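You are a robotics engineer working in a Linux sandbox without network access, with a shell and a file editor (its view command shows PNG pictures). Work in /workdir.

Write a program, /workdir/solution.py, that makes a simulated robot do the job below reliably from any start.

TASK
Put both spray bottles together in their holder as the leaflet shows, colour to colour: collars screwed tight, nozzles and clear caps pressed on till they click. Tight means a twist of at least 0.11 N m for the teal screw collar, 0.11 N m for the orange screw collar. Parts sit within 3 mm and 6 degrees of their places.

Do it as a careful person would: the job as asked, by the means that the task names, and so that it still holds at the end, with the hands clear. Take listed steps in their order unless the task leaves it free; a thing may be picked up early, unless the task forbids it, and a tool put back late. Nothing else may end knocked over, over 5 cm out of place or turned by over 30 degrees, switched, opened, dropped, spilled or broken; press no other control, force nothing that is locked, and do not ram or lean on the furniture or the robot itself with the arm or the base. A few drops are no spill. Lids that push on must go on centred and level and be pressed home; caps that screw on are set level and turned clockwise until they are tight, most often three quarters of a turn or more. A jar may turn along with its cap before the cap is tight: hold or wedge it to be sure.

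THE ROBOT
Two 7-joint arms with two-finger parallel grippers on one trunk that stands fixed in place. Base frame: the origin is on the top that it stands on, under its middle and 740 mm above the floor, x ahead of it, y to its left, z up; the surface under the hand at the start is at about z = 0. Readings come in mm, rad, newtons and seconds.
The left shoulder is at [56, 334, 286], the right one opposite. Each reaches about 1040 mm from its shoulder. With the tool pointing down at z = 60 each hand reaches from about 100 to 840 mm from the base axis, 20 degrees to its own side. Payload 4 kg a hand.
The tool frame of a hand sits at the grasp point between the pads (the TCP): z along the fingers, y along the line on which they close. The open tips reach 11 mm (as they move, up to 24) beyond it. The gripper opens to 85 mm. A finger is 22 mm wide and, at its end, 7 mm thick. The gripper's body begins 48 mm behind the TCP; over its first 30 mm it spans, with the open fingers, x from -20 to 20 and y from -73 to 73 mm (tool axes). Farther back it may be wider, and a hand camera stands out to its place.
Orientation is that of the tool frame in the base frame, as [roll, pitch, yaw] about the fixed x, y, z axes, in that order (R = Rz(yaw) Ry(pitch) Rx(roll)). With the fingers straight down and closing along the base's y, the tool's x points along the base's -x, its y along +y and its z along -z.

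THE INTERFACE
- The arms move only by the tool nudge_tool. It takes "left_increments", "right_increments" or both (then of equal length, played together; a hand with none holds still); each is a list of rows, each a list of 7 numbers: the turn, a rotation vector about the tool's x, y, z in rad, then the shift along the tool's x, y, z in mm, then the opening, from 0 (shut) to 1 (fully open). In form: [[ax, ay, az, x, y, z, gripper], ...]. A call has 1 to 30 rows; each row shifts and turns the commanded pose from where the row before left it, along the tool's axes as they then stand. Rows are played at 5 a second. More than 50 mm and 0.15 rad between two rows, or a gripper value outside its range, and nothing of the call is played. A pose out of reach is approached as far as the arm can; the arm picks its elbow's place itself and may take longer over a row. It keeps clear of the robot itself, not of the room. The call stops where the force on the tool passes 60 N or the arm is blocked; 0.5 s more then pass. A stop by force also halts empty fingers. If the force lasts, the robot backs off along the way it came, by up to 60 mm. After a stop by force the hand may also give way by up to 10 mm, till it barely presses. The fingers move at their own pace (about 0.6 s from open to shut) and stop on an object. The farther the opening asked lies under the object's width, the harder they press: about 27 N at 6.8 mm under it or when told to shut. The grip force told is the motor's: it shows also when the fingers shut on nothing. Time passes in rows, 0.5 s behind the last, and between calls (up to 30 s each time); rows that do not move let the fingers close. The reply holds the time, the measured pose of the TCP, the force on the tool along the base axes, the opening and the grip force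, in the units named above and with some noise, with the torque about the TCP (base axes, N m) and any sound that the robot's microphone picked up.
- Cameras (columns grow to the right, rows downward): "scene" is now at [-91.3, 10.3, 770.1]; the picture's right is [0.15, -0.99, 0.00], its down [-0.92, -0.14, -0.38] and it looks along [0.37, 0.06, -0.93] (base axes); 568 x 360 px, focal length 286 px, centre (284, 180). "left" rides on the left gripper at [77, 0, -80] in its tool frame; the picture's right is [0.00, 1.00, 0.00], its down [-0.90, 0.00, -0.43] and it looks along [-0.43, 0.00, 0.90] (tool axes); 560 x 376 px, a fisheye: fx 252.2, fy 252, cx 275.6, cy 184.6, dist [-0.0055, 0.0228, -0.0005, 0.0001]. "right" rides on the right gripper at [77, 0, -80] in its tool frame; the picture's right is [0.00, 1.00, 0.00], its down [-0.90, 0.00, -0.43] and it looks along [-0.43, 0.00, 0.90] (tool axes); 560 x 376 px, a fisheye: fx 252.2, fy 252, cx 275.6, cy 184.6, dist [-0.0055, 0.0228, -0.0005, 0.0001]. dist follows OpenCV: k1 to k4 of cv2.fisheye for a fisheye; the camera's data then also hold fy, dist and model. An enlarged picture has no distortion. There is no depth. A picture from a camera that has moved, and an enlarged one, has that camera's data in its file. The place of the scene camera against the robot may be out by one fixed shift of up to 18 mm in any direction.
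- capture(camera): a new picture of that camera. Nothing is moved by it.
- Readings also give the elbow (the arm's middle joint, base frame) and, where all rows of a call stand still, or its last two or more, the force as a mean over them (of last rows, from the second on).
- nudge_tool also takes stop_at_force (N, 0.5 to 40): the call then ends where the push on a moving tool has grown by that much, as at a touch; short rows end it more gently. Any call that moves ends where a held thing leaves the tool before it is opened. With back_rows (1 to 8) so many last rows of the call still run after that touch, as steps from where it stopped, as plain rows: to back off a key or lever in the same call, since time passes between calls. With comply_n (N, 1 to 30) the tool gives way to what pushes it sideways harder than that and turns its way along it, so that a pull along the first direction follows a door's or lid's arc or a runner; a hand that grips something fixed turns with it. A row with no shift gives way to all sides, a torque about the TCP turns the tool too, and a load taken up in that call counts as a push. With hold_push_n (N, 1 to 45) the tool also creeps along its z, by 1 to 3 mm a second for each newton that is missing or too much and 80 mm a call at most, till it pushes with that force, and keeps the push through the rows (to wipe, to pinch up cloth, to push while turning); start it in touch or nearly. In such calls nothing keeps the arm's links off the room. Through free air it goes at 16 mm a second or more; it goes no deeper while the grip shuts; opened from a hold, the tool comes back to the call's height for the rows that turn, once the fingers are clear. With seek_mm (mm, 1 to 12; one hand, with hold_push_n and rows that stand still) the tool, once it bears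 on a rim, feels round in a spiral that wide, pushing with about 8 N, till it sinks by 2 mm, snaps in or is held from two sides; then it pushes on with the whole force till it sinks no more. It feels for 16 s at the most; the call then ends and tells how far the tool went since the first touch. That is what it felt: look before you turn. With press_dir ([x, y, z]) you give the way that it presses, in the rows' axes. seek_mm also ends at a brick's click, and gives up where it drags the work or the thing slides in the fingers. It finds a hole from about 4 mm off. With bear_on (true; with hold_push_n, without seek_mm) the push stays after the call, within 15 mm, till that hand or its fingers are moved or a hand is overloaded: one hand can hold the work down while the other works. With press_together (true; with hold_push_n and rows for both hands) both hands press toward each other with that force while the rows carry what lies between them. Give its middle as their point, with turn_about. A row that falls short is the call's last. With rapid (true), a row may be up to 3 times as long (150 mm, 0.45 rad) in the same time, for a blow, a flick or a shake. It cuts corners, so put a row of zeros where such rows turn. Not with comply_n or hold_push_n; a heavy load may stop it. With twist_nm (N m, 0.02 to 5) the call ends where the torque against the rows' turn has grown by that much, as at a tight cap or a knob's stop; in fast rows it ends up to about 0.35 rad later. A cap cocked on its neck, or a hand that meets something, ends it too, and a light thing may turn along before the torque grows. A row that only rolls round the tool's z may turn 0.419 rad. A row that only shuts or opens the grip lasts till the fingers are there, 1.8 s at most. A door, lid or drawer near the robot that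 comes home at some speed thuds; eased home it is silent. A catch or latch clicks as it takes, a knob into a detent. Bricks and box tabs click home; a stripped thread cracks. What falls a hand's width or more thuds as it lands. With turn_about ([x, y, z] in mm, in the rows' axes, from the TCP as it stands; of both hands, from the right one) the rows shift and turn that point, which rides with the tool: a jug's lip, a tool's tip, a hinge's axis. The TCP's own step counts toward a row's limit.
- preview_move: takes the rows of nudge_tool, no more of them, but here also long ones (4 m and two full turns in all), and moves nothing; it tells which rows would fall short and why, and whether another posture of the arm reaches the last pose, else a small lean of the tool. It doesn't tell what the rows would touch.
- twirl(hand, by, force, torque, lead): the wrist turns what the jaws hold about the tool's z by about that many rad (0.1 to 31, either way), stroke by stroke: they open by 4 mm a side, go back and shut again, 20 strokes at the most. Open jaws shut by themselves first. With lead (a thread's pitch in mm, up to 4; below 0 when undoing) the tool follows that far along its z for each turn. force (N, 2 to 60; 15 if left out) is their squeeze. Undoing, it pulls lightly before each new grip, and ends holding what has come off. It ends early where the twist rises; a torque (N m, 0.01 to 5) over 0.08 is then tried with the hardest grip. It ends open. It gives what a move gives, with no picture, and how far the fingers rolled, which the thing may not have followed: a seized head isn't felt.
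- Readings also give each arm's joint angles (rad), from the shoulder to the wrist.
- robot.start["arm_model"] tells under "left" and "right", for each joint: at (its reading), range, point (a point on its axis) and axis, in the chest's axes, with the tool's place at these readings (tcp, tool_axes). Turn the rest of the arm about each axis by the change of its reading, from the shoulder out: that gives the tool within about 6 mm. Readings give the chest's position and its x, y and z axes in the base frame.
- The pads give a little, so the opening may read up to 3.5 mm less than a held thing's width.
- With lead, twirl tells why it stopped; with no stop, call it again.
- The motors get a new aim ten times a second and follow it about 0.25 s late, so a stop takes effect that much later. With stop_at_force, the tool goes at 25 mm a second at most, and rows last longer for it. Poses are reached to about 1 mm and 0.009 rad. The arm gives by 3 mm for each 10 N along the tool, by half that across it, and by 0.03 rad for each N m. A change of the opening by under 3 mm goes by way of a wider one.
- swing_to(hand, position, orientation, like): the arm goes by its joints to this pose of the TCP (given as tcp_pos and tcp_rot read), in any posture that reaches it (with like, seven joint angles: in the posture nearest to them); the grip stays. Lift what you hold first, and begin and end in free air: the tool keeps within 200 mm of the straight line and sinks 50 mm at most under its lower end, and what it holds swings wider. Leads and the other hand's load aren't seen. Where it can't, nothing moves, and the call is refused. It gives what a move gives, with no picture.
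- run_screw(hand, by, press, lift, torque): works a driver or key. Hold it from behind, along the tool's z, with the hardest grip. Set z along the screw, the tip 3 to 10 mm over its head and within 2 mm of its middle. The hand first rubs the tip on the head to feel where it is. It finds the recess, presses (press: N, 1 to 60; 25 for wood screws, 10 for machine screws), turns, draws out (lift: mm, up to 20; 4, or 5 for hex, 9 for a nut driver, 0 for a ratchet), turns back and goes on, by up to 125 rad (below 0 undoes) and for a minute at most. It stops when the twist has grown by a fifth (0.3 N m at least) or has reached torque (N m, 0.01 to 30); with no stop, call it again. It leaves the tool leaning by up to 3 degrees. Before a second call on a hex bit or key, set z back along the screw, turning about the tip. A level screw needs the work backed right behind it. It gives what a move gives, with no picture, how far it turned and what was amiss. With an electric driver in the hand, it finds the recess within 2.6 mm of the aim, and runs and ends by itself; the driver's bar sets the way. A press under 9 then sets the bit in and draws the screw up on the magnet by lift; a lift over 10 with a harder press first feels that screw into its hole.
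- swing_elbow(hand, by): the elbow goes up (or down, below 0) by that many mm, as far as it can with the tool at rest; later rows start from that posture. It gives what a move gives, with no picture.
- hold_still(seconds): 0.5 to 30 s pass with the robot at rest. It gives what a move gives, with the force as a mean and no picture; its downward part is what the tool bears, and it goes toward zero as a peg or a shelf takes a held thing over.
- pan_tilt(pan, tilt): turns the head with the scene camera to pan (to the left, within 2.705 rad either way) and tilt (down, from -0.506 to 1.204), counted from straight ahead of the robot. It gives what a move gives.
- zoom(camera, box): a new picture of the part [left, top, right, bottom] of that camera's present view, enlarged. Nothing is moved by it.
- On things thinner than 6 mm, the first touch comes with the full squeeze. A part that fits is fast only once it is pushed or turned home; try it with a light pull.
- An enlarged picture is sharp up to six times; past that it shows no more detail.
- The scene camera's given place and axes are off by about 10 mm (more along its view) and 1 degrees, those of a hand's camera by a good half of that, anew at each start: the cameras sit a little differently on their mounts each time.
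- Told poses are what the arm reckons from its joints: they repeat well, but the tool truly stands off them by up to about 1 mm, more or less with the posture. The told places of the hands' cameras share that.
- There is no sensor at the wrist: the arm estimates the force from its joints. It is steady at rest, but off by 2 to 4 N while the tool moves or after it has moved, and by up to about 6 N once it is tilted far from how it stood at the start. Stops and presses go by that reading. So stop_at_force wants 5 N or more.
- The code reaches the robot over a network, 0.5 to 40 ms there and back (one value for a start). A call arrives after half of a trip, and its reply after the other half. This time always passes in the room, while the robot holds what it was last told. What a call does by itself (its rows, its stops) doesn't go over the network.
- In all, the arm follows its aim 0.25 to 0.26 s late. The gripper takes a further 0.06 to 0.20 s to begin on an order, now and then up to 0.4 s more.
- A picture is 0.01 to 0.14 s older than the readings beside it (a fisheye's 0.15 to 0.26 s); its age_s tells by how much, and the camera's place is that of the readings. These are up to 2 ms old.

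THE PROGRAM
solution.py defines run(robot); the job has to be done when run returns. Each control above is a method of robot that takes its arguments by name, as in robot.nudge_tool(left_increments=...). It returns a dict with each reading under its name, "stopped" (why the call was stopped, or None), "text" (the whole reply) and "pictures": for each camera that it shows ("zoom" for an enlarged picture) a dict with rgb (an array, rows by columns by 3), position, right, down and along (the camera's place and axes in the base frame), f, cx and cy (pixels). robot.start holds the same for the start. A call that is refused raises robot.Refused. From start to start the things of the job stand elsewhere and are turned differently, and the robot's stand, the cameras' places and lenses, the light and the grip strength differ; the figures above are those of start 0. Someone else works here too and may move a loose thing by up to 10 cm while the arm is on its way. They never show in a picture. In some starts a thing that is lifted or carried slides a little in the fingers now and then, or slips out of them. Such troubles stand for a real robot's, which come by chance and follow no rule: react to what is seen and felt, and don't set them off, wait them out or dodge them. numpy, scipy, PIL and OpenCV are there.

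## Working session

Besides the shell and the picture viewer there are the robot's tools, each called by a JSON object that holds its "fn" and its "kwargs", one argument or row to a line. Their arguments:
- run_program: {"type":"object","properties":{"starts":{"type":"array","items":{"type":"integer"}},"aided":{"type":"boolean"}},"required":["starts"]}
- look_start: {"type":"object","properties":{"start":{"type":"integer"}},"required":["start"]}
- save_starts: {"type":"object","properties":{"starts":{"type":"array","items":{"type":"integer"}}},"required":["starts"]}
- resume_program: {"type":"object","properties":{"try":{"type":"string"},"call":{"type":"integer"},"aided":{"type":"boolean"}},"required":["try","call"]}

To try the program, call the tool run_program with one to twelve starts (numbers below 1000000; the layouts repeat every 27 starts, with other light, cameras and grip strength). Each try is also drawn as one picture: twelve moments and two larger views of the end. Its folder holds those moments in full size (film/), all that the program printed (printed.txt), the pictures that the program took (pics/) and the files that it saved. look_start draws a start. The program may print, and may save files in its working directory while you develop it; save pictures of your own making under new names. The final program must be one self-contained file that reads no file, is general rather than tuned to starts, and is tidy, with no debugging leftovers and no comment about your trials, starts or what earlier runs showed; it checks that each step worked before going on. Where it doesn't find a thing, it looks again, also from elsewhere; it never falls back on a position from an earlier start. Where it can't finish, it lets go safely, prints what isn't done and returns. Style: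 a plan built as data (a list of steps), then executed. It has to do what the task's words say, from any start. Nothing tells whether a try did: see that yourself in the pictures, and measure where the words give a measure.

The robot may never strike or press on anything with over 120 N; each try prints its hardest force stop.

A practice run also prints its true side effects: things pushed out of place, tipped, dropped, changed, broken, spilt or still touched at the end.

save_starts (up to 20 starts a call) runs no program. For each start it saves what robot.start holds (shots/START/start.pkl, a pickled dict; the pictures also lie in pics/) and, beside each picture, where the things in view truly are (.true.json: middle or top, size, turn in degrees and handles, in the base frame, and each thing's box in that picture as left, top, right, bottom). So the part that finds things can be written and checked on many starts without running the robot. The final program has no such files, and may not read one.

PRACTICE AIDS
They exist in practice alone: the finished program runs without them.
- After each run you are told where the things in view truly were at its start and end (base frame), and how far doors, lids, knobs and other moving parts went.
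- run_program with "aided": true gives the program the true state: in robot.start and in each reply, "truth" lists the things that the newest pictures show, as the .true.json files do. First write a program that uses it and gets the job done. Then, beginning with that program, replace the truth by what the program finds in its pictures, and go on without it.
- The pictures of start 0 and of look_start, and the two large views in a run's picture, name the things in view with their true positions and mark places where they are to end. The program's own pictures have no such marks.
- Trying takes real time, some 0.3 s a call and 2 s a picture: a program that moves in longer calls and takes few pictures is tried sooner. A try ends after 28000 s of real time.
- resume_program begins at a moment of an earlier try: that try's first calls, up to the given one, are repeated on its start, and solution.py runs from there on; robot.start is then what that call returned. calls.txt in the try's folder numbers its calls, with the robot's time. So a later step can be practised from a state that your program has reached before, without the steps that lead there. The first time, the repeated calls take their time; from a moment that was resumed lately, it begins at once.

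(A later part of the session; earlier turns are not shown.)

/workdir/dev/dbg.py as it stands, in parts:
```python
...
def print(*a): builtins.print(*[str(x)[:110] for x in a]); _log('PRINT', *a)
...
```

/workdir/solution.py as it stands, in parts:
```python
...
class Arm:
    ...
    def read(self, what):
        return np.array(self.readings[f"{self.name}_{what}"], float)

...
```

{"fn": "run_program", "kwargs": {
  "starts": [2003,3517,4821,7790,10234,15671,23456,40404,77777,123457,500021,888883]
}}

```text
start 2003: the program ran to its end; ended at 962 s after 617 calls; force stops 0; side effects: none; picture: runs/051_start2003/film.png
truly, at the start (base frame, mm): teal spray bottle middle [218.0, -145.0, 58.0], turned 166.0 degrees; pump with dip tube middle [365.0, -305.0, 68.0], turned -90.0 degrees; orange spray bottle middle [368.0, -137.0, 58.0], turned -62.0 degrees; pump with dip tube middle [365.0, 195.0, 68.0], turned -90.0 degrees; teal screw collar middle [217.0, 177.0, 20.0], turned 153.0 degrees; black spray nozzle middle [264.0, -349.0, 16.0], turned 14.0 degrees; clear dust cap middle [437.0, -129.0, 24.0], turned 11.0 degrees; orange screw collar middle [372.0, -8.0, 20.0], turned -179.0 degrees; black spray nozzle middle [127.0, 95.0, 7.0], turned -56.0 degrees; clear dust cap middle [344.0, 259.0, 24.0], turned 168.0 degrees; spray bottle leaflet middle [652.0, -125.0, 133.0], turned -90.0 degrees; orange sock middle [579.0, 412.0, 4.0], its own corners (two of the hem, then the upper outer ends) [[438.0, 449.0, 5.0], [571.0, 347.0, 5.0], [731.0, 419.0, 6.0], [704.0, 470.0, 7.0]], the middle of its top edge [550.0, 417.0, 1.0], 100% lying open; spray project board middle [365.0, -55.0, 51.0], turned -90.0 degrees; bottle holder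 middle [290.0, -55.0, 23.0], turned -90.0 degrees; orange sock middle [579.0, 500.0, 4.0], its own corners (two of the hem, then the upper outer ends) [[438.0, 537.0, 5.0], [571.0, 435.0, 5.0], [731.0, 507.0, 6.0], [704.0, 558.0, 7.0]], the middle of its top edge [550.0, 505.0, 1.0], 100% lying open; teal tea towel middle [307.0, 457.0, 9.0], its own corners [[204.0, 579.0, 1.0], [216.0, 335.0, 1.0], [396.0, 332.0, 2.0], [406.0, 577.0, 1.0]], 53% lying open
truly, at the end (base frame, mm): teal spray bottle middle [291.0, -10.0, 64.0], turned -135.0 degrees; orange spray bottle middle [291.0, -100.0, 64.0], turned -3.0 degrees; pump with dip tube middle [292.0, -10.0, 80.0], turned -64.0 degrees; teal screw collar middle [291.0, -10.0, 112.0], turned 72.0 degrees; clear dust cap middle [291.0, -10.0, 133.0], turned 86.0 degrees; orange screw collar middle [291.0, -100.0, 112.0], turned -19.0 degrees; clear dust cap middle [291.0, -100.0, 133.0], turned -177.0 degrees; teal tea towel middle [307.0, 457.0, 9.0], its own corners [[204.0, 579.0, 1.0], [216.0, 335.0, 1.0], [396.0, 332.0, 2.0], [406.0, 577.0, 1.0]], 53% lying open
Both spray bottles are put together.

start 3517: the program ran to its end; ended at 1298 s after 803 calls; force stops 0; side effects: none; picture: runs/051_start3517/film.png
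truly, at the start (base frame, mm): teal spray bottle middle [447.0, -10.0, 58.0], turned 166.0 degrees; pump with dip tube middle [365.0, -255.0, 68.0], turned -90.0 degrees; orange spray bottle middle [408.0, 71.0, 58.0], turned 173.0 degrees; pump with dip tube middle [365.0, 245.0, 68.0], turned -90.0 degrees; teal screw collar middle [444.0, -119.0, 20.0], turned -135.0 degrees; black spray nozzle middle [286.0, -376.0, 7.0], turned -4.0 degrees; clear dust cap middle [316.0, -132.0, 24.0], turned 44.0 degrees; orange screw collar middle [424.0, -446.0, 11.0], turned 135.0 degrees; black spray nozzle middle [415.0, 273.0, 16.0], turned -99.0 degrees; clear dust cap middle [400.0, 339.0, 24.0], turned 134.0 degrees; spray bottle leaflet middle [667.0, 33.0, 133.0], turned -91.0 degrees; spray project board middle [365.0, -5.0, 51.0], turned -90.0 degrees; bottle holder middle [290.0, -5.0, 23.0], turned -90.0 degrees; orange sock middle [579.0, 462.0, 4.0], its own corners (two of the hem, then the upper outer ends) [[438.0, 499.0, 5.0], [571.0, 396.0, 5.0], [731.0, 469.0, 6.0], [704.0, 519.0, 7.0]], the middle of its top edge [551.0, 467.0, 1.0], 100% lying open
truly, at the end (base frame, mm): teal spray bottle middle [291.0, 39.0, 64.0], turned -131.0 degrees; orange spray bottle middle [291.0, -51.0, 64.0], turned -124.0 degrees; pump with dip tube middle [291.0, -50.0, 80.0], turned 26.0 degrees; teal screw collar middle [291.0, 39.0, 112.0], turned 74.0 degrees; clear dust cap middle [291.0, 39.0, 133.0], turned 77.0 degrees; orange screw collar middle [291.0, -51.0, 112.0], turned 22.0 degrees; black spray nozzle middle [290.0, 38.0, 135.0], turned -84.0 degrees; clear dust cap middle [291.0, -51.0, 133.0], turned 175.0 degrees; teal tea towel middle [307.0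, 507.0, 9.0], its own corners [[205.0, 629.0, 1.0], [216.0, 385.0, 1.0], [396.0, 382.0, 2.0], [407.0, 627.0, 1.0]], 53% lying open
put a pump into the teal bottle: the pump has left the fingers
press a cap onto the teal bottle: the cap has left the fingers
Both spray bottles are put together.

start 4821: the program ran to its end; ended at 996 s after 648 calls; force stops 0; side effects: none; picture: runs/051_start4821/film.png
truly, at the start (base frame, mm): teal spray bottle middle [175.0, -11.0, 58.0], turned 1.0 degrees; pump with dip tube middle [315.0, -255.0, 68.0], turned -90.0 degrees; orange spray bottle middle [349.0, 170.0, 58.0], turned -131.0 degrees; pump with dip tube middle [315.0, 245.0, 68.0], turned -90.0 degrees; teal screw collar middle [307.0, -69.0, 20.0], turned -125.0 degrees; black spray nozzle middle [276.0, -337.0, 16.0], turned -53.0 degrees; clear dust cap middle [206.0, -360.0, 24.0], turned 124.0 degrees; orange screw collar middle [311.0, -197.0, 20.0], turned 37.0 degrees; black spray nozzle middle [130.0, -48.0, 7.0], turned 114.0 degrees; clear dust cap middle [346.0, 317.0, 24.0], turned 82.0 degrees; spray bottle leaflet middle [588.0, -47.0, 133.0], turned -90.0 degrees; spray project board middle [315.0, -5.0, 51.0], turned -90.0 degrees; bottle holder middle [240.0, -5.0, 23.0], turned -90.0 degrees
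truly, at the end (base frame, mm): teal spray bottle middle [241.0, 41.0, 64.0], turned 27.0 degrees; pump with dip tube middle [240.0, -49.0, 80.0], turned -2.0 degrees; orange spray bottle middle [240.0, -49.0, 64.0], turned -121.0 degrees; pump with dip tube middle [241.0, 41.0, 80.0], turned -97.0 degrees; teal screw collar middle [241.0, 41.0, 112.0], turned 93.0 degrees; clear dust cap middle [240.0, -49.0, 133.0], turned -115.0 degrees; orange screw collar middle [240.0, -49.0, 112.0], turned -133.0 degrees; clear dust cap middle [241.0, 41.0, 133.0], turned 60.0 degrees; teal tea towel middle [256.0, 507.0, 9.0], its own corners [[154.0, 629.0, 1.0], [166.0, 385.0, 1.0], [346.0, 382.0, 2.0], [356.0, 627.0, 1.0]], 53% lying open
Both spray bottles are put together.

start 7790: the program ran to its end; ended at 1111 s after 723 calls; force stops 0; side effects: none; picture: runs/051_start7790/film.png
truly, at the start (base frame, mm): teal spray bottle middle [356.0, -206.0, 58.0], turned 83.0 degrees; pump with dip tube middle [315.0, -155.0, 68.0], turned -90.0 degrees; orange spray bottle middle [207.0, 276.0, 58.0], turned 117.0 degrees; pump with dip tube middle [315.0, 345.0, 68.0], turned -90.0 degrees; teal screw collar middle [147.0, 66.0, 16.0], turned -85.0 degrees; black spray nozzle middle [358.0, -164.0, 16.0], turned 179.0 degrees; clear dust cap middle [333.0, 6.0, 24.0], turned 47.0 degrees; orange screw collar middle [249.0, -255.0, 20.0], turned 65.0 degrees; black spray nozzle middle [175.0, 207.0, 16.0], turned -171.0 degrees; clear dust cap middle [360.0, 444.0, 24.0], turned -12.0 degrees; spray project board middle [315.0, 95.0, 51.0], turned -90.0 degrees; bottle holder middle [240.0, 95.0, 23.0], turned -90.0 degrees; spray bottle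 leaflet middle [604.0, 112.0, 133.0], turned -92.0 degrees; orange sock middle [529.0, 562.0, 4.0], its own corners (two of the hem, then the upper outer ends) [[387.0, 599.0, 5.0], [521.0, 497.0, 5.0], [681.0, 569.0, 6.0], [654.0, 620.0, 7.0]], the middle of its top edge [500.0, 567.0, 1.0], 100% lying open
truly, at the end (base frame, mm): teal spray bottle middle [241.0, 141.0, 64.0], turned 178.0 degrees; pump with dip tube middle [240.0, 51.0, 80.0], turned -7.0 degrees; orange spray bottle middle [240.0, 51.0, 64.0], turned 118.0 degrees; pump with dip tube middle [242.0, 140.0, 80.0], turned -104.0 degrees; teal screw collar middle [241.0, 141.0, 112.0], turned -18.0 degrees; black spray nozzle middle [240.0, 51.0, 135.0], turned -83.0 degrees; clear dust cap middle [241.0, 141.0, 133.0], turned 121.0 degrees; orange screw collar middle [240.0, 51.0, 112.0], turned -164.0 degrees; black spray nozzle middle [242.0, 140.0, 135.0], turned -105.0 degrees; clear dust cap middle [240.0, 51.0, 133.0], turned -33.0 degrees; teal tea towel middle [256.0, 607.0, 9.0], its own corners [[154.0, 729.0, 1.0], [166.0, 485.0, 1.0], [346.0, 482.0, 2.0], [356.0, 727.0, 1.0]], 53% lying open
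set the teal collar on the teal bottle: the teal collar is no longer where it was
Both spray bottles are put together.

start 10234: the program ran to its end; ended at 989 s after 649 calls; force stops 0; side effects: none; picture: runs/051_start10234/film.png
truly, at the start (base frame, mm): teal spray bottle middle [449.0, -336.0, 58.0], turned -27.0 degrees; pump with dip tube middle [365.0, -305.0, 68.0], turned -90.0 degrees; orange spray bottle middle [335.0, -184.0, 58.0], turned 92.0 degrees; pump with dip tube middle [365.0, 195.0, 68.0], turned -90.0 degrees; teal screw collar middle [403.0, 4.0, 20.0], turned 177.0 degrees; black spray nozzle middle [301.0, -227.0, 16.0], turned 59.0 degrees; clear dust cap middle [227.0, -56.0, 24.0], turned -25.0 degrees; orange screw collar middle [397.0, -80.0, 20.0], turned -46.0 degrees; black spray nozzle middle [226.0, 253.0, 16.0], turned 50.0 degrees; clear dust cap middle [380.0, 291.0, 24.0], turned -134.0 degrees; spray bottle leaflet middle [656.0, 5.0, 133.0], turned -85.0 degrees; spray project board middle [365.0, -55.0, 51.0], turned -90.0 degrees; bottle holder middle [290.0, -55.0, 23.0], turned -90.0 degrees
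truly, at the end (base frame, mm): teal spray bottle middle [291.0, -9.0, 64.0], turned 74.0 degrees; pump with dip tube middle [290.0, -99.0, 80.0], turned 0.0 degrees; orange spray bottle middle [290.0, -99.0, 64.0], turned 154.0 degrees; pump with dip tube middle [291.0, -9.0, 80.0], turned -70.0 degrees; teal screw collar middle [291.0, -9.0, 112.0], turned 5.0 degrees; black spray nozzle middle [290.0, -99.0, 135.0], turned 124.0 degrees; clear dust cap middle [291.0, -9.0, 133.0], turned 80.0 degrees; orange screw collar middle [290.0, -99.0, 112.0], turned 115.0 degrees; black spray nozzle middle [291.0, -9.0, 135.0], turned 68.0 degrees; clear dust cap middle [290.0, -99.0, 133.0], turned -145.0 degrees; teal tea towel middle [307.0, 457.0, 9.0], its own corners [[204.0, 579.0, 1.0], [216.0, 335.0, 1.0], [396.0, 332.0, 2.0], [406.0, 577.0, 1.0]], 53% lying open
Both spray bottles are put together.

start 15671: the program ran to its end; ended at 1024 s after 681 calls; force stops 0; side effects: none; picture: runs/051_start15671/film.png
truly, at the start (base frame, mm): teal spray bottle middle [252.0, -282.0, 17.0], turned 2.0 degrees; pump with dip tube middle [365.0, -105.0, 68.0], turned -90.0 degrees; orange spray bottle middle [423.0, 341.0, 58.0], turned 76.0 degrees; pump with dip tube middle [365.0, 395.0, 68.0], turned -90.0 degrees; teal screw collar middle [428.0, 179.0, 20.0], turned -28.0 degrees; black spray nozzle middle [462.0, 87.0, 16.0], turned -10.0 degrees; clear dust cap middle [306.0, -131.0, 24.0], turned 69.0 degrees; orange screw collar middle [441.0, -28.0, 20.0], turned -103.0 degrees; black spray nozzle middle [188.0, 299.0, 7.0], turned 24.0 degrees; clear dust cap middle [197.0, 384.0, 15.0], turned -117.0 degrees; spray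 project board middle [365.0, 145.0, 51.0], turned -90.0 degrees; bottle holder middle [290.0, 145.0, 23.0], turned -90.0 degrees; spray bottle leaflet middle [650.0, 100.0, 133.0], turned -94.0 degrees; teal tea towel middle [306.0, 657.0, 9.0], its own corners [[204.0, 779.0, 1.0], [216.0, 535.0, 1.0], [396.0, 532.0, 2.0], [406.0, 777.0, 1.0]], 53% lying open; orange sock middle [579.0, 612.0, 4.0], its own corners (two of the hem, then the upper outer ends) [[437.0, 649.0, 5.0], [571.0, 547.0, 5.0], [731.0, 619.0, 6.0], [704.0, 670.0, 7.0]], the middle of its top edge [550.0, 617.0, 1.0], 100% lying open
truly, at the end (base frame, mm): teal spray bottle middle [291.0, 190.0, 64.0], turned 75.0 degrees; pump with dip tube middle [291.0, 99.0, 80.0], turned -9.0 degrees; orange spray bottle middle [291.0, 99.0, 64.0], turned 80.0 degrees; pump with dip tube middle [292.0, 190.0, 80.0], turned -87.0 degrees; teal screw collar middle [291.0, 190.0, 112.0], turned 136.0 degrees; black spray nozzle middle [292.0, 190.0, 135.0], turned 61.0 degrees; clear dust cap middle [291.0, 190.0, 133.0], turned 140.0 degrees; orange screw collar middle [291.0, 99.0, 112.0], turned 78.0 degrees; black spray nozzle middle [291.0, 99.0, 135.0], turned -13.0 degrees; clear dust cap middle [291.0, 99.0, 133.0], turned -125.0 degrees; teal tea towel middle [306.0, 657.0, 9.0], its own corners [[204.0, 779.0, 1.0], [216.0, 535.0, 1.0], [396.0, 532.0, 2.0], [406.0, 777.0, 1.0]], 53% lying open
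Both spray bottles are put together.

start 23456: the program ran to its end; ended at 977 s after 650 calls; force stops 0; side effects: none; picture: runs/051_start23456/film.png
truly, at the start (base frame, mm): teal spray bottle middle [212.0, 8.0, 58.0], turned -131.0 degrees; pump with dip tube middle [365.0, -305.0, 68.0], turned -90.0 degrees; orange spray bottle middle [414.0, 158.0, 58.0], turned 135.0 degrees; pump with dip tube middle [365.0, 195.0, 68.0], turned -90.0 degrees; teal screw collar middle [412.0, 19.0, 20.0], turned -140.0 degrees; black spray nozzle middle [412.0, -443.0, 7.0], turned 79.0 degrees; clear dust cap middle [277.0, -234.0, 24.0], turned 156.0 degrees; orange screw collar middle [198.0, -209.0, 16.0], turned 157.0 degrees; black spray nozzle middle [365.0, 29.0, 16.0], turned -179.0 degrees; clear dust cap middle [219.0, 200.0, 24.0], turned -165.0 degrees; spray bottle leaflet middle [644.0, -31.0, 133.0], turned -89.0 degrees; spray project board middle [365.0, -55.0, 51.0], turned -90.0 degrees; bottle holder middle [290.0, -55.0, 23.0], turned -90.0 degrees
truly, at the end (base frame, mm): teal spray bottle middle [290.0, -9.0, 64.0], turned -90.0 degrees; pump with dip tube middle [291.0, -100.0, 80.0], turned 2.0 degrees; orange spray bottle middle [291.0, -100.0, 64.0], turned 150.0 degrees; pump with dip tube middle [290.0, -9.0, 80.0], turned -71.0 degrees; teal screw collar middle [290.0, -9.0, 112.0], turned 47.0 degrees; black spray nozzle middle [291.0, -100.0, 135.0], turned -111.0 degrees; clear dust cap middle [290.0, -9.0, 133.0], turned -138.0 degrees; orange screw collar middle [291.0, -100.0, 112.0], turned 19.0 degrees; black spray nozzle middle [290.0, -9.0, 135.0], turned -104.0 degrees; clear dust cap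 middle [291.0, -100.0, 133.0], turned -134.0 degrees; teal tea towel middle [307.0, 457.0, 9.0], its own corners [[204.0, 579.0, 1.0], [216.0, 335.0, 1.0], [396.0, 332.0, 2.0], [406.0, 577.0, 1.0]], 53% lying open
Both spray bottles are put together.

start 40404: the program ran to its end; ended at 1283 s after 871 calls; force stops 0; side effects: none; picture: runs/051_start40404/film.png
truly, at the start (base frame, mm): teal spray bottle middle [218.0, -212.0, 58.0], turned -74.0 degrees; pump with dip tube middle [365.0, -255.0, 68.0], turned -90.0 degrees; orange spray bottle middle [421.0, -30.0, 58.0], turned -127.0 degrees; pump with dip tube middle [365.0, 245.0, 68.0], turned -90.0 degrees; teal screw collar middle [407.0, 198.0, 20.0], turned -173.0 degrees; black spray nozzle middle [427.0, 65.0, 16.0], turned -173.0 degrees; clear dust cap middle [371.0, -173.0, 24.0], turned -67.0 degrees; orange screw collar middle [459.0, -177.0, 20.0], turned 115.0 degrees; black spray nozzle middle [225.0, 150.0, 16.0], turned 45.0 degrees; clear dust cap middle [222.0, 14.0, 24.0], turned -18.0 degrees; spray bottle leaflet middle [637.0, 41.0, 133.0], turned -91.0 degrees; spray project board middle [365.0, -5.0, 51.0], turned -90.0 degrees; bottle holder middle [290.0, -5.0, 23.0], turned -90.0 degrees; orange sock middle [579.0, 462.0, 4.0], its own corners (two of the hem, then the upper outer ends) [[438.0, 499.0, 5.0], [571.0, 396.0, 5.0], [731.0, 469.0, 6.0], [704.0, 519.0, 7.0]], the middle of its top edge [551.0, 467.0, 1.0], 100% lying open
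truly, at the end (base frame, mm): teal spray bottle middle [291.0, 39.0, 64.0], turned -4.0 degrees; pump with dip tube middle [290.0, -51.0, 80.0], turned -6.0 degrees; orange spray bottle middle [290.0, -51.0, 64.0], turned -67.0 degrees; pump with dip tube middle [290.0, 39.0, 80.0], turned -89.0 degrees; teal screw collar middle [291.0, 39.0, 112.0], turned -29.0 degrees; black spray nozzle middle [290.0, 39.0, 135.0], turned -144.0 degrees; clear dust cap middle [290.0, -51.0, 133.0], turned 3.0 degrees; orange screw collar middle [290.0, -51.0, 112.0], turned -44.0 degrees; black spray nozzle middle [290.0, -51.0, 135.0], turned -179.0 degrees; clear dust cap middle [291.0, 39.0, 133.0], turned -23.0 degrees; teal tea towel middle [307.0, 507.0, 9.0], its own corners [[205.0, 629.0, 1.0], [216.0, 385.0, 1.0], [396.0, 382.0, 2.0], [407.0, 627.0, 1.0]], 53% lying open
press a nozzle onto the teal bottle: the nozzle does not sit right on the teal stack
Both spray bottles are put together.

start 77777: the program ran to its end; ended at 1433 s after 863 calls; force stops 0; side effects: none; picture: runs/051_start77777/film.png
truly, at the start (base frame, mm): teal spray bottle middle [285.0, 13.0, 58.0], turned 131.0 degrees; pump with dip tube middle [365.0, -105.0, 68.0], turned -90.0 degrees; orange spray bottle middle [183.0, 208.0, 49.0], turned -141.0 degrees; pump with dip tube middle [365.0, 395.0, 68.0], turned -90.0 degrees; teal screw collar middle [308.0, 268.0, 20.0], turned -130.0 degrees; black spray nozzle middle [197.0, -53.0, 7.0], turned -151.0 degrees; clear dust cap middle [329.0, -240.0, 12.0], turned 171.0 degrees; orange screw collar middle [427.0, 47.0, 20.0], turned 153.0 degrees; black spray nozzle middle [378.0, 248.0, 16.0],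 turned 95.0 degrees; clear dust cap middle [260.0, 483.0, 24.0], turned -143.0 degrees; spray project board middle [365.0, 145.0, 51.0], turned -90.0 degrees; bottle holder middle [290.0, 145.0, 23.0], turned -90.0 degrees; spray bottle leaflet middle [658.0, 198.0, 133.0], turned -91.0 degrees; orange sock middle [579.0, 612.0, 4.0], its own corners (two of the hem, then the upper outer ends) [[437.0, 649.0, 5.0], [571.0, 547.0, 5.0], [731.0, 619.0, 6.0], [704.0, 670.0, 7.0]], the middle of its top edge [550.0, 617.0, 1.0], 100% lying open
truly, at the end (base frame, mm): teal spray bottle middle [289.0, 190.0, 64.0], turned 176.0 degrees; pump with dip tube middle [290.0, 100.0, 80.0], turned -12.0 degrees; orange spray bottle middle [290.0, 100.0, 64.0], turned -89.0 degrees; pump with dip tube middle [289.0, 190.0, 80.0], turned -102.0 degrees; teal screw collar middle [289.0, 190.0, 112.0], turned -86.0 degrees; black spray nozzle middle [290.0, 100.0, 135.0], turned -146.0 degrees; clear dust cap middle [289.0, 190.0, 133.0], turned -127.0 degrees; orange screw collar middle [290.0, 100.0, 112.0], turned -24.0 degrees; black spray nozzle middle [289.0, 190.0, 135.0], turned 129.0 degrees; clear dust cap middle [290.0, 100.0, 133.0], turned -23.0 degrees; teal tea towel middle [306.0, 657.0, 9.0], its own corners [[204.0, 779.0, 1.0], [216.0, 535.0, 1.0], [396.0, 532.0, 2.0], [406.0, 777.0, 1.0]], 53% lying open
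press a cap onto the orange bottle: the cap has left the fingers
press a cap onto the orange bottle: the cap is no longer where it was
press a cap onto the orange bottle: the cap is no longer where it was
press a cap onto the orange bottle: the cap is no longer where it was
Both spray bottles are put together.

start 123457: the program ran to its end; ended at 1035 s after 674 calls; force stops 0; side effects: none; picture: runs/051_start123457/film.png
truly, at the start (base frame, mm): teal spray bottle middle [161.0, -321.0, 17.0], turned -90.0 degrees; pump with dip tube middle [365.0, -305.0, 68.0], turned -90.0 degrees; orange spray bottle middle [460.0, 123.0, 58.0], turned 2.0 degrees; pump with dip tube middle [365.0, 195.0, 68.0], turned -90.0 degrees; teal screw collar middle [221.0, 99.0, 20.0], turned -71.0 degrees; black spray nozzle middle [311.0, -398.0, 16.0], turned -11.0 degrees; clear dust cap middle [350.0, -372.0, 24.0], turned 99.0 degrees; orange screw collar middle [360.0, -144.0, 20.0], turned 125.0 degrees; black spray nozzle middle [428.0, -81.0, 16.0], turned -67.0 degrees; clear dust cap middle [366.0, 235.0, 24.0], turned -19.0 degrees; spray bottle leaflet middle [653.0, -34.0, 133.0], turned -94.0 degrees; spray project board middle [365.0, -55.0, 51.0], turned -90.0 degrees; bottle holder middle [290.0, -55.0, 23.0], turned -90.0 degrees
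truly, at the end (base frame, mm): teal spray bottle middle [291.0, -9.0, 64.0], turned 146.0 degrees; pump with dip tube middle [292.0, -100.0, 80.0], turned 3.0 degrees; orange spray bottle middle [291.0, -100.0, 64.0], turned 18.0 degrees; pump with dip tube middle [291.0, -9.0, 80.0], turned -89.0 degrees; teal screw collar middle [291.0, -9.0, 112.0], turned 93.0 degrees; black spray nozzle middle [291.0, -9.0, 135.0], turned 92.0 degrees; clear dust cap middle [291.0, -9.0, 133.0], turned 176.0 degrees; orange screw collar middle [291.0, -100.0, 112.0], turned -10.0 degrees; black spray nozzle middle [292.0, -100.0, 135.0], turned -4.0 degrees; clear dust cap middle [291.0, -100.0, 133.0], turned -119.0 degrees; teal tea towel middle [307.0, 457.0, 9.0], its own corners [[204.0, 579.0, 1.0], [216.0, 335.0, 1.0], [396.0, 332.0, 2.0], [406.0, 577.0, 1.0]], 53% lying open
Both spray bottles are put together.

start 500021: the program ran to its end; ended at 956 s after 632 calls; force stops 0; side effects: none; picture: runs/051_start500021/film.png
truly, at the start (base frame, mm): teal spray bottle middle [234.0, -233.0, 58.0], turned -125.0 degrees; pump with dip tube middle [365.0, -255.0, 68.0], turned -90.0 degrees; orange spray bottle middle [220.0, 352.0, 58.0], turned -177.0 degrees; pump with dip tube middle [365.0, 245.0, 68.0], turned -90.0 degrees; teal screw collar middle [394.0, -60.0, 20.0], turned 145.0 degrees; black spray nozzle middle [198.0, 25.0, 7.0], turned 3.0 degrees; clear dust cap middle [195.0, -56.0, 15.0], turned 64.0 degrees; orange screw collar middle [393.0, -169.0, 20.0], turned -55.0 degrees; black spray nozzle middle [440.0, 107.0, 16.0], turned 10.0 degrees; clear dust cap middle [415.0, -11.0, 24.0], turned -170.0 degrees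; spray project board middle [365.0, -5.0, 51.0], turned -90.0 degrees; bottle holder middle [290.0, -5.0, 23.0], turned -90.0 degrees; spray bottle leaflet middle [661.0, -17.0, 133.0], turned -88.0 degrees
truly, at the end (base frame, mm): teal spray bottle middle [291.0, 41.0, 64.0], turned -63.0 degrees; pump with dip tube middle [290.0, -50.0, 80.0], turned -4.0 degrees; orange spray bottle middle [290.0, -50.0, 64.0], turned -71.0 degrees; pump with dip tube middle [292.0, 41.0, 80.0], turned -85.0 degrees; teal screw collar middle [291.0, 41.0, 112.0], turned -29.0 degrees; black spray nozzle middle [290.0, -50.0, 135.0], turned -76.0 degrees; clear dust cap middle [291.0, 41.0, 133.0], turned 113.0 degrees; orange screw collar middle [290.0, -50.0, 112.0], turned 149.0 degrees; black spray nozzle middle [292.0, 41.0, 135.0], turned 72.0 degrees; clear dust cap middle [290.0, -50.0, 133.0], turned -115.0 degrees; teal tea towel middle [306.0, 507.0, 9.0], its own corners [[204.0, 629.0, 1.0], [216.0, 385.0, 1.0], [396.0, 382.0, 2.0], [406.0, 627.0, 1.0]], 53% lying open
Both spray bottles are put together.

start 888883: the program ran to its end; ended at 965 s after 626 calls; force stops 0; side effects: none; picture: runs/051_start888883/film.png
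truly, at the start (base frame, mm): teal spray bottle middle [228.0, -31.0, 58.0], turned -71.0 degrees; pump with dip tube middle [365.0, -105.0, 68.0], turned -90.0 degrees; orange spray bottle middle [436.0, 427.0, 58.0], turned 30.0 degrees; pump with dip tube middle [365.0, 395.0, 68.0], turned -90.0 degrees; teal screw collar middle [330.0, 502.0, 20.0], turned 161.0 degrees; black spray nozzle middle [408.0, 125.0, 16.0], turned -176.0 degrees; clear dust cap middle [446.0, 23.0, 24.0], turned 8.0 degrees; orange screw collar middle [421.0, -35.0, 20.0], turned 25.0 degrees; black spray nozzle middle [181.0, 182.0, 7.0], turned 12.0 degrees; clear dust cap middle [370.0, 231.0, 24.0], turned 88.0 degrees; bottle holder middle [290.0, 145.0, 23.0], turned -90.0 degrees; spray project board middle [365.0, 145.0, 51.0], turned -90.0 degrees; teal tea towel middle [307.0, 657.0, 9.0], its own corners [[205.0, 779.0, 1.0], [216.0, 535.0, 1.0], [396.0, 532.0, 2.0], [407.0, 777.0, 1.0]], 53% lying open; orange sock middle [579.0, 612.0, 4.0], its own corners (two of the hem, then the upper outer ends) [[438.0, 649.0, 5.0], [571.0, 546.0, 5.0], [731.0, 619.0, 6.0], [704.0, 669.0, 7.0]], the middle of its top edge [551.0, 617.0, 1.0], 100% lying open; spray bottle leaflet middle [659.0, 128.0, 133.0], turned -89.0 degrees; orange sock middle [579.0, 700.0, 4.0], its own corners (two of the hem, then the upper outer ends) [[438.0, 737.0, 5.0], [571.0, 634.0, 5.0], [731.0, 707.0, 6.0], [704.0, 757.0, 7.0]], the middle of its top edge [551.0, 705.0, 1.0], 100% lying open
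truly, at the end (base frame, mm): teal spray bottle middle [291.0, 190.0, 64.0], turned -20.0 degrees; pump with dip tube middle [291.0, 100.0, 80.0], turned -10.0 degrees; orange spray bottle middle [291.0, 100.0, 64.0], turned 20.0 degrees; pump with dip tube middle [291.0, 190.0, 80.0], turned -91.0 degrees; teal screw collar middle [291.0, 190.0, 112.0], turned -130.0 degrees; black spray nozzle middle [291.0, 100.0, 135.0], turned -141.0 degrees; clear dust cap middle [291.0, 190.0, 133.0], turned 67.0 degrees; orange screw collar middle [291.0, 100.0, 112.0], turned -82.0 degrees; black spray nozzle middle [291.0, 190.0, 135.0], turned -178.0 degrees; clear dust cap middle [291.0, 100.0, 133.0], turned 109.0 degrees; teal tea towel middle [307.0, 657.0, 9.0], its own corners [[205.0, 779.0, 1.0], [216.0, 535.0, 1.0], [396.0, 532.0, 2.0], [407.0, 777.0, 1.0]], 53% lying open
set the orange collar on the orange bottle: the orange collar is no longer where it was
Both spray bottles are put together.
```

```bash
cd /workdir; python3 - <<'E'
import glob,cv2,numpy as np,re
c={'nudge_tool':'.','zoom':'Z','swing_to':'s','capture':'C','pan_tilt':'P'}
rows=[]
def tile(f,txt,n=256):
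    im=cv2.resize(cv2.imread(f),(n,n),interpolation=cv2.INTER_AREA); im=(255*(im/255.)**0.75).astype(np.uint8)
    cv2.putText(im,txt,(3,14),0,0.45,(0,255,255),1,cv2.LINE_AA); return im
for s in (2003,4821,3517,40404,77777):
    L=[l.split() for l in open(f'runs/051_start{s}/calls.txt') if l[0].isdigit()]
    t=''.join(c.get(l[3],'?') for l in L)
    F=sorted(glob.glob(f'runs/051_start{s}/pics/*_zoom.png'),key=lambda f:int(f.split('/')[-1].split('_')[0]))
    last=[m.end() for m in re.finditer(r'\.{44,46}s\.',t)][1]
    print(s,last,t[last:])
    if s in (2003,4821,3517):
        ends=[m.end() for m in re.finditer(r'ZZ\.{5,}s\.Z\.\.Z',t)][-4:]
        rows.append(np.hstack([tile(F[t[:e].count('Z')-1],f'{s} call {e}',300) for e in ends]))
cv2.imwrite('tmp/m.png',np.vstack(rows))
E
```

```text
2003 427 s..Z..Zs.ZZs.Zs..Z......Zs......s.ZZs.Zs..Z.....s.Z..ZZ......s.Z..Zss.ZZs.Zss..Z.....s.Z..ZZ........s.Z..Zs.ZZs.Zs..Z.....s.Z..ZZ......s.Z..Zss.ZsPCZZZZZZs.ZZs.Zs..Z.....s.Z..ZZ......s.Z..Zs
4821 447 .s..Z..Zs.ZZs.Zs..Z......Zs......s.ZZs.Zs..Z.....s.Z..ZZ......s.Z..Zss.ZZs.Zs..Z.....s.Z..ZZ......s.Z..Zs.ZZs.Zs..Z.....s.Z..ZZ......s.Z..Zss.ZZs.Zs..Z......Zs......s.ZZs.Zs..Z.....s.Z..ZZ......s.Z..Zs
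3517 488 .s..Z..Zss.ZZs.Zs..Z.....s.Z..ZZ......s.Z..Zs.ZZs.Zs.ZZs.ZZs.ZsPCZZZZZZs.ZZs.Zss.ZZs.ZZs.Zs.Zss.ZZs.Zs...Z......Z.ssss........s..ZZs.Zs..Z.....s.Z..ZZ......s.Z..Zss.ZZs.Zs..Z.....ss.Z..Zs.Z..ZsPCZZZZZZs.ZZs.Zs..Z.....s.Z..ZZ......s.Z..ZsPCZZZZZZs.ZZs.Zs..Z......Z.ssss........s..ZZs.Zs..Z.....s.Z..ZZ......s.Z..Zs
40404 458 .s..Z..Zss.ZZs.Zss..Z.....s.Z..ZZZ..........................................................................................................................s.Z..Zs.Z..Zs.Z..Zs.Z..ZsPCZZZZZZs.ZZs.Zs..Z.....s.Z..ZZ......s.Z..Zs.Zs.ZZs.Zs..Z......Zs......s.ZZs.Zs..Z......Zs......s.ZZs.Zs..Z......Z.s........s..ZZs.Zs..Z.....s.Z..ZZ......s.Z..Zs.ZZs.Zs..Z.....s.Z..ZZ......s.Z..Zss.ZZs.Zs..Z.....s.Z..ZZ......s.Z..Zs
77777 455 .s..Z..Zss.ZZs.Zs..Z.....s.Z..ZZ......s.Z..Zs.ZZs.Zs..Z.....s.Z..ZZ......s.Z..Zss.ZZs.Zs..Z......ZZ.s......ss.ZZs.Zs...Z......Z.ssss........s..ZZs.Zs..Z.....s.Z..ZZ......s.Z..Zs.ZZs.Zs..Z.....ss.Z..Zs.Z..ZsPCZZZZZZs.ZZs.Zs..Z......Zs......s.ZZs.Zss..Z.ss.Z..Zs.Z..Zs.ZZs.Zss..Z.ss.Z..Zs.Z..Zs.ZZs.Zss..Z.ss.Z..Zs.Z..Zs.ZZs.Zs..Z......Zs......s.ZZs.Zs..Z......Z.s........s..ZZs.Zs..Z.....s.Z..ZZ......s.Z..Zs
```

View /workdir/tmp/m.png

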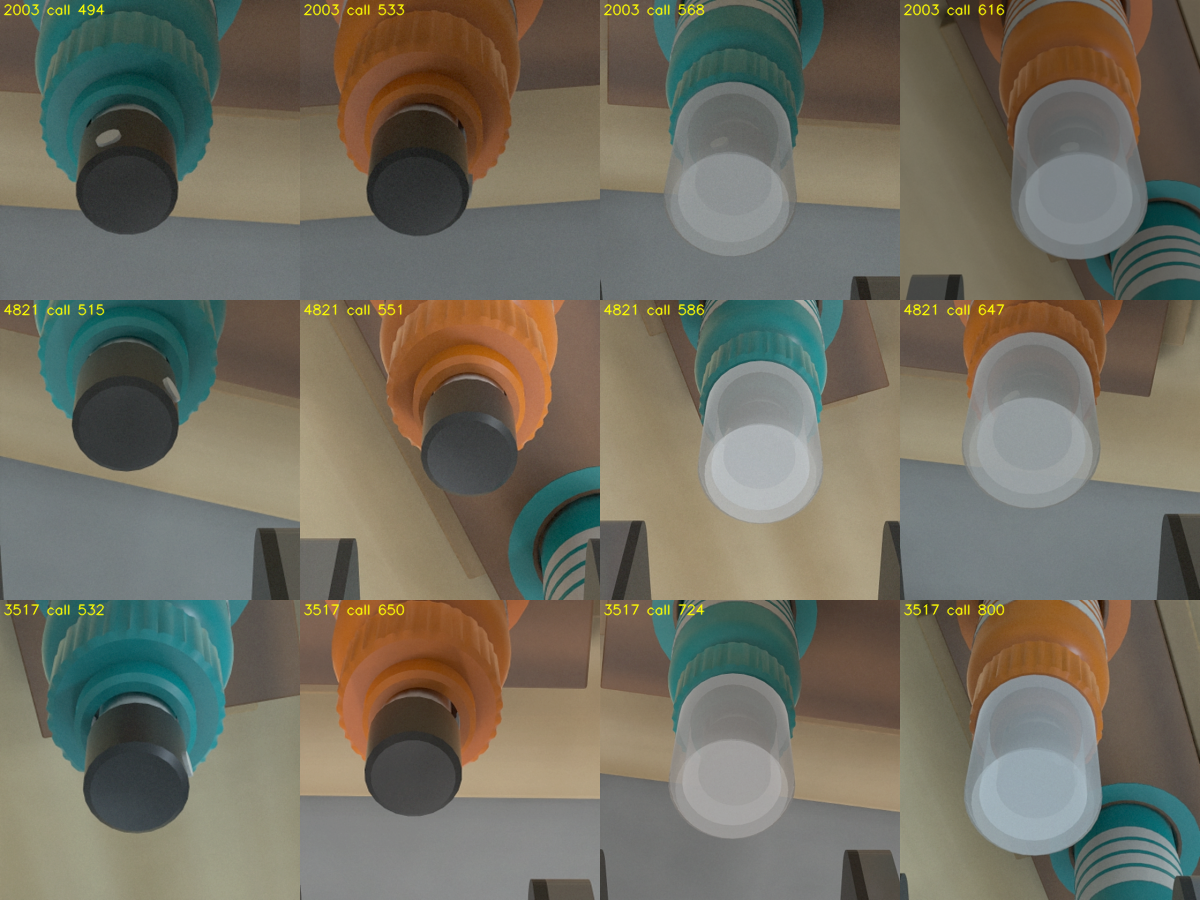

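```bash
cd /workdir && md5sum solution.py final_050.py && wc -l solution.py && python3 -c "import ast;ast.parse(open('solution.py').read());print('parses')" && grep -nE "open\(|truth|imwrite|\.save\(|pickle|start [0-9]+" solution.py | head
```

```text
d3c098bbf3776a425876e941978bba92  solution.py
d3c098bbf3776a425876e941978bba92  final_050.py
1625 solution.py
parses
```

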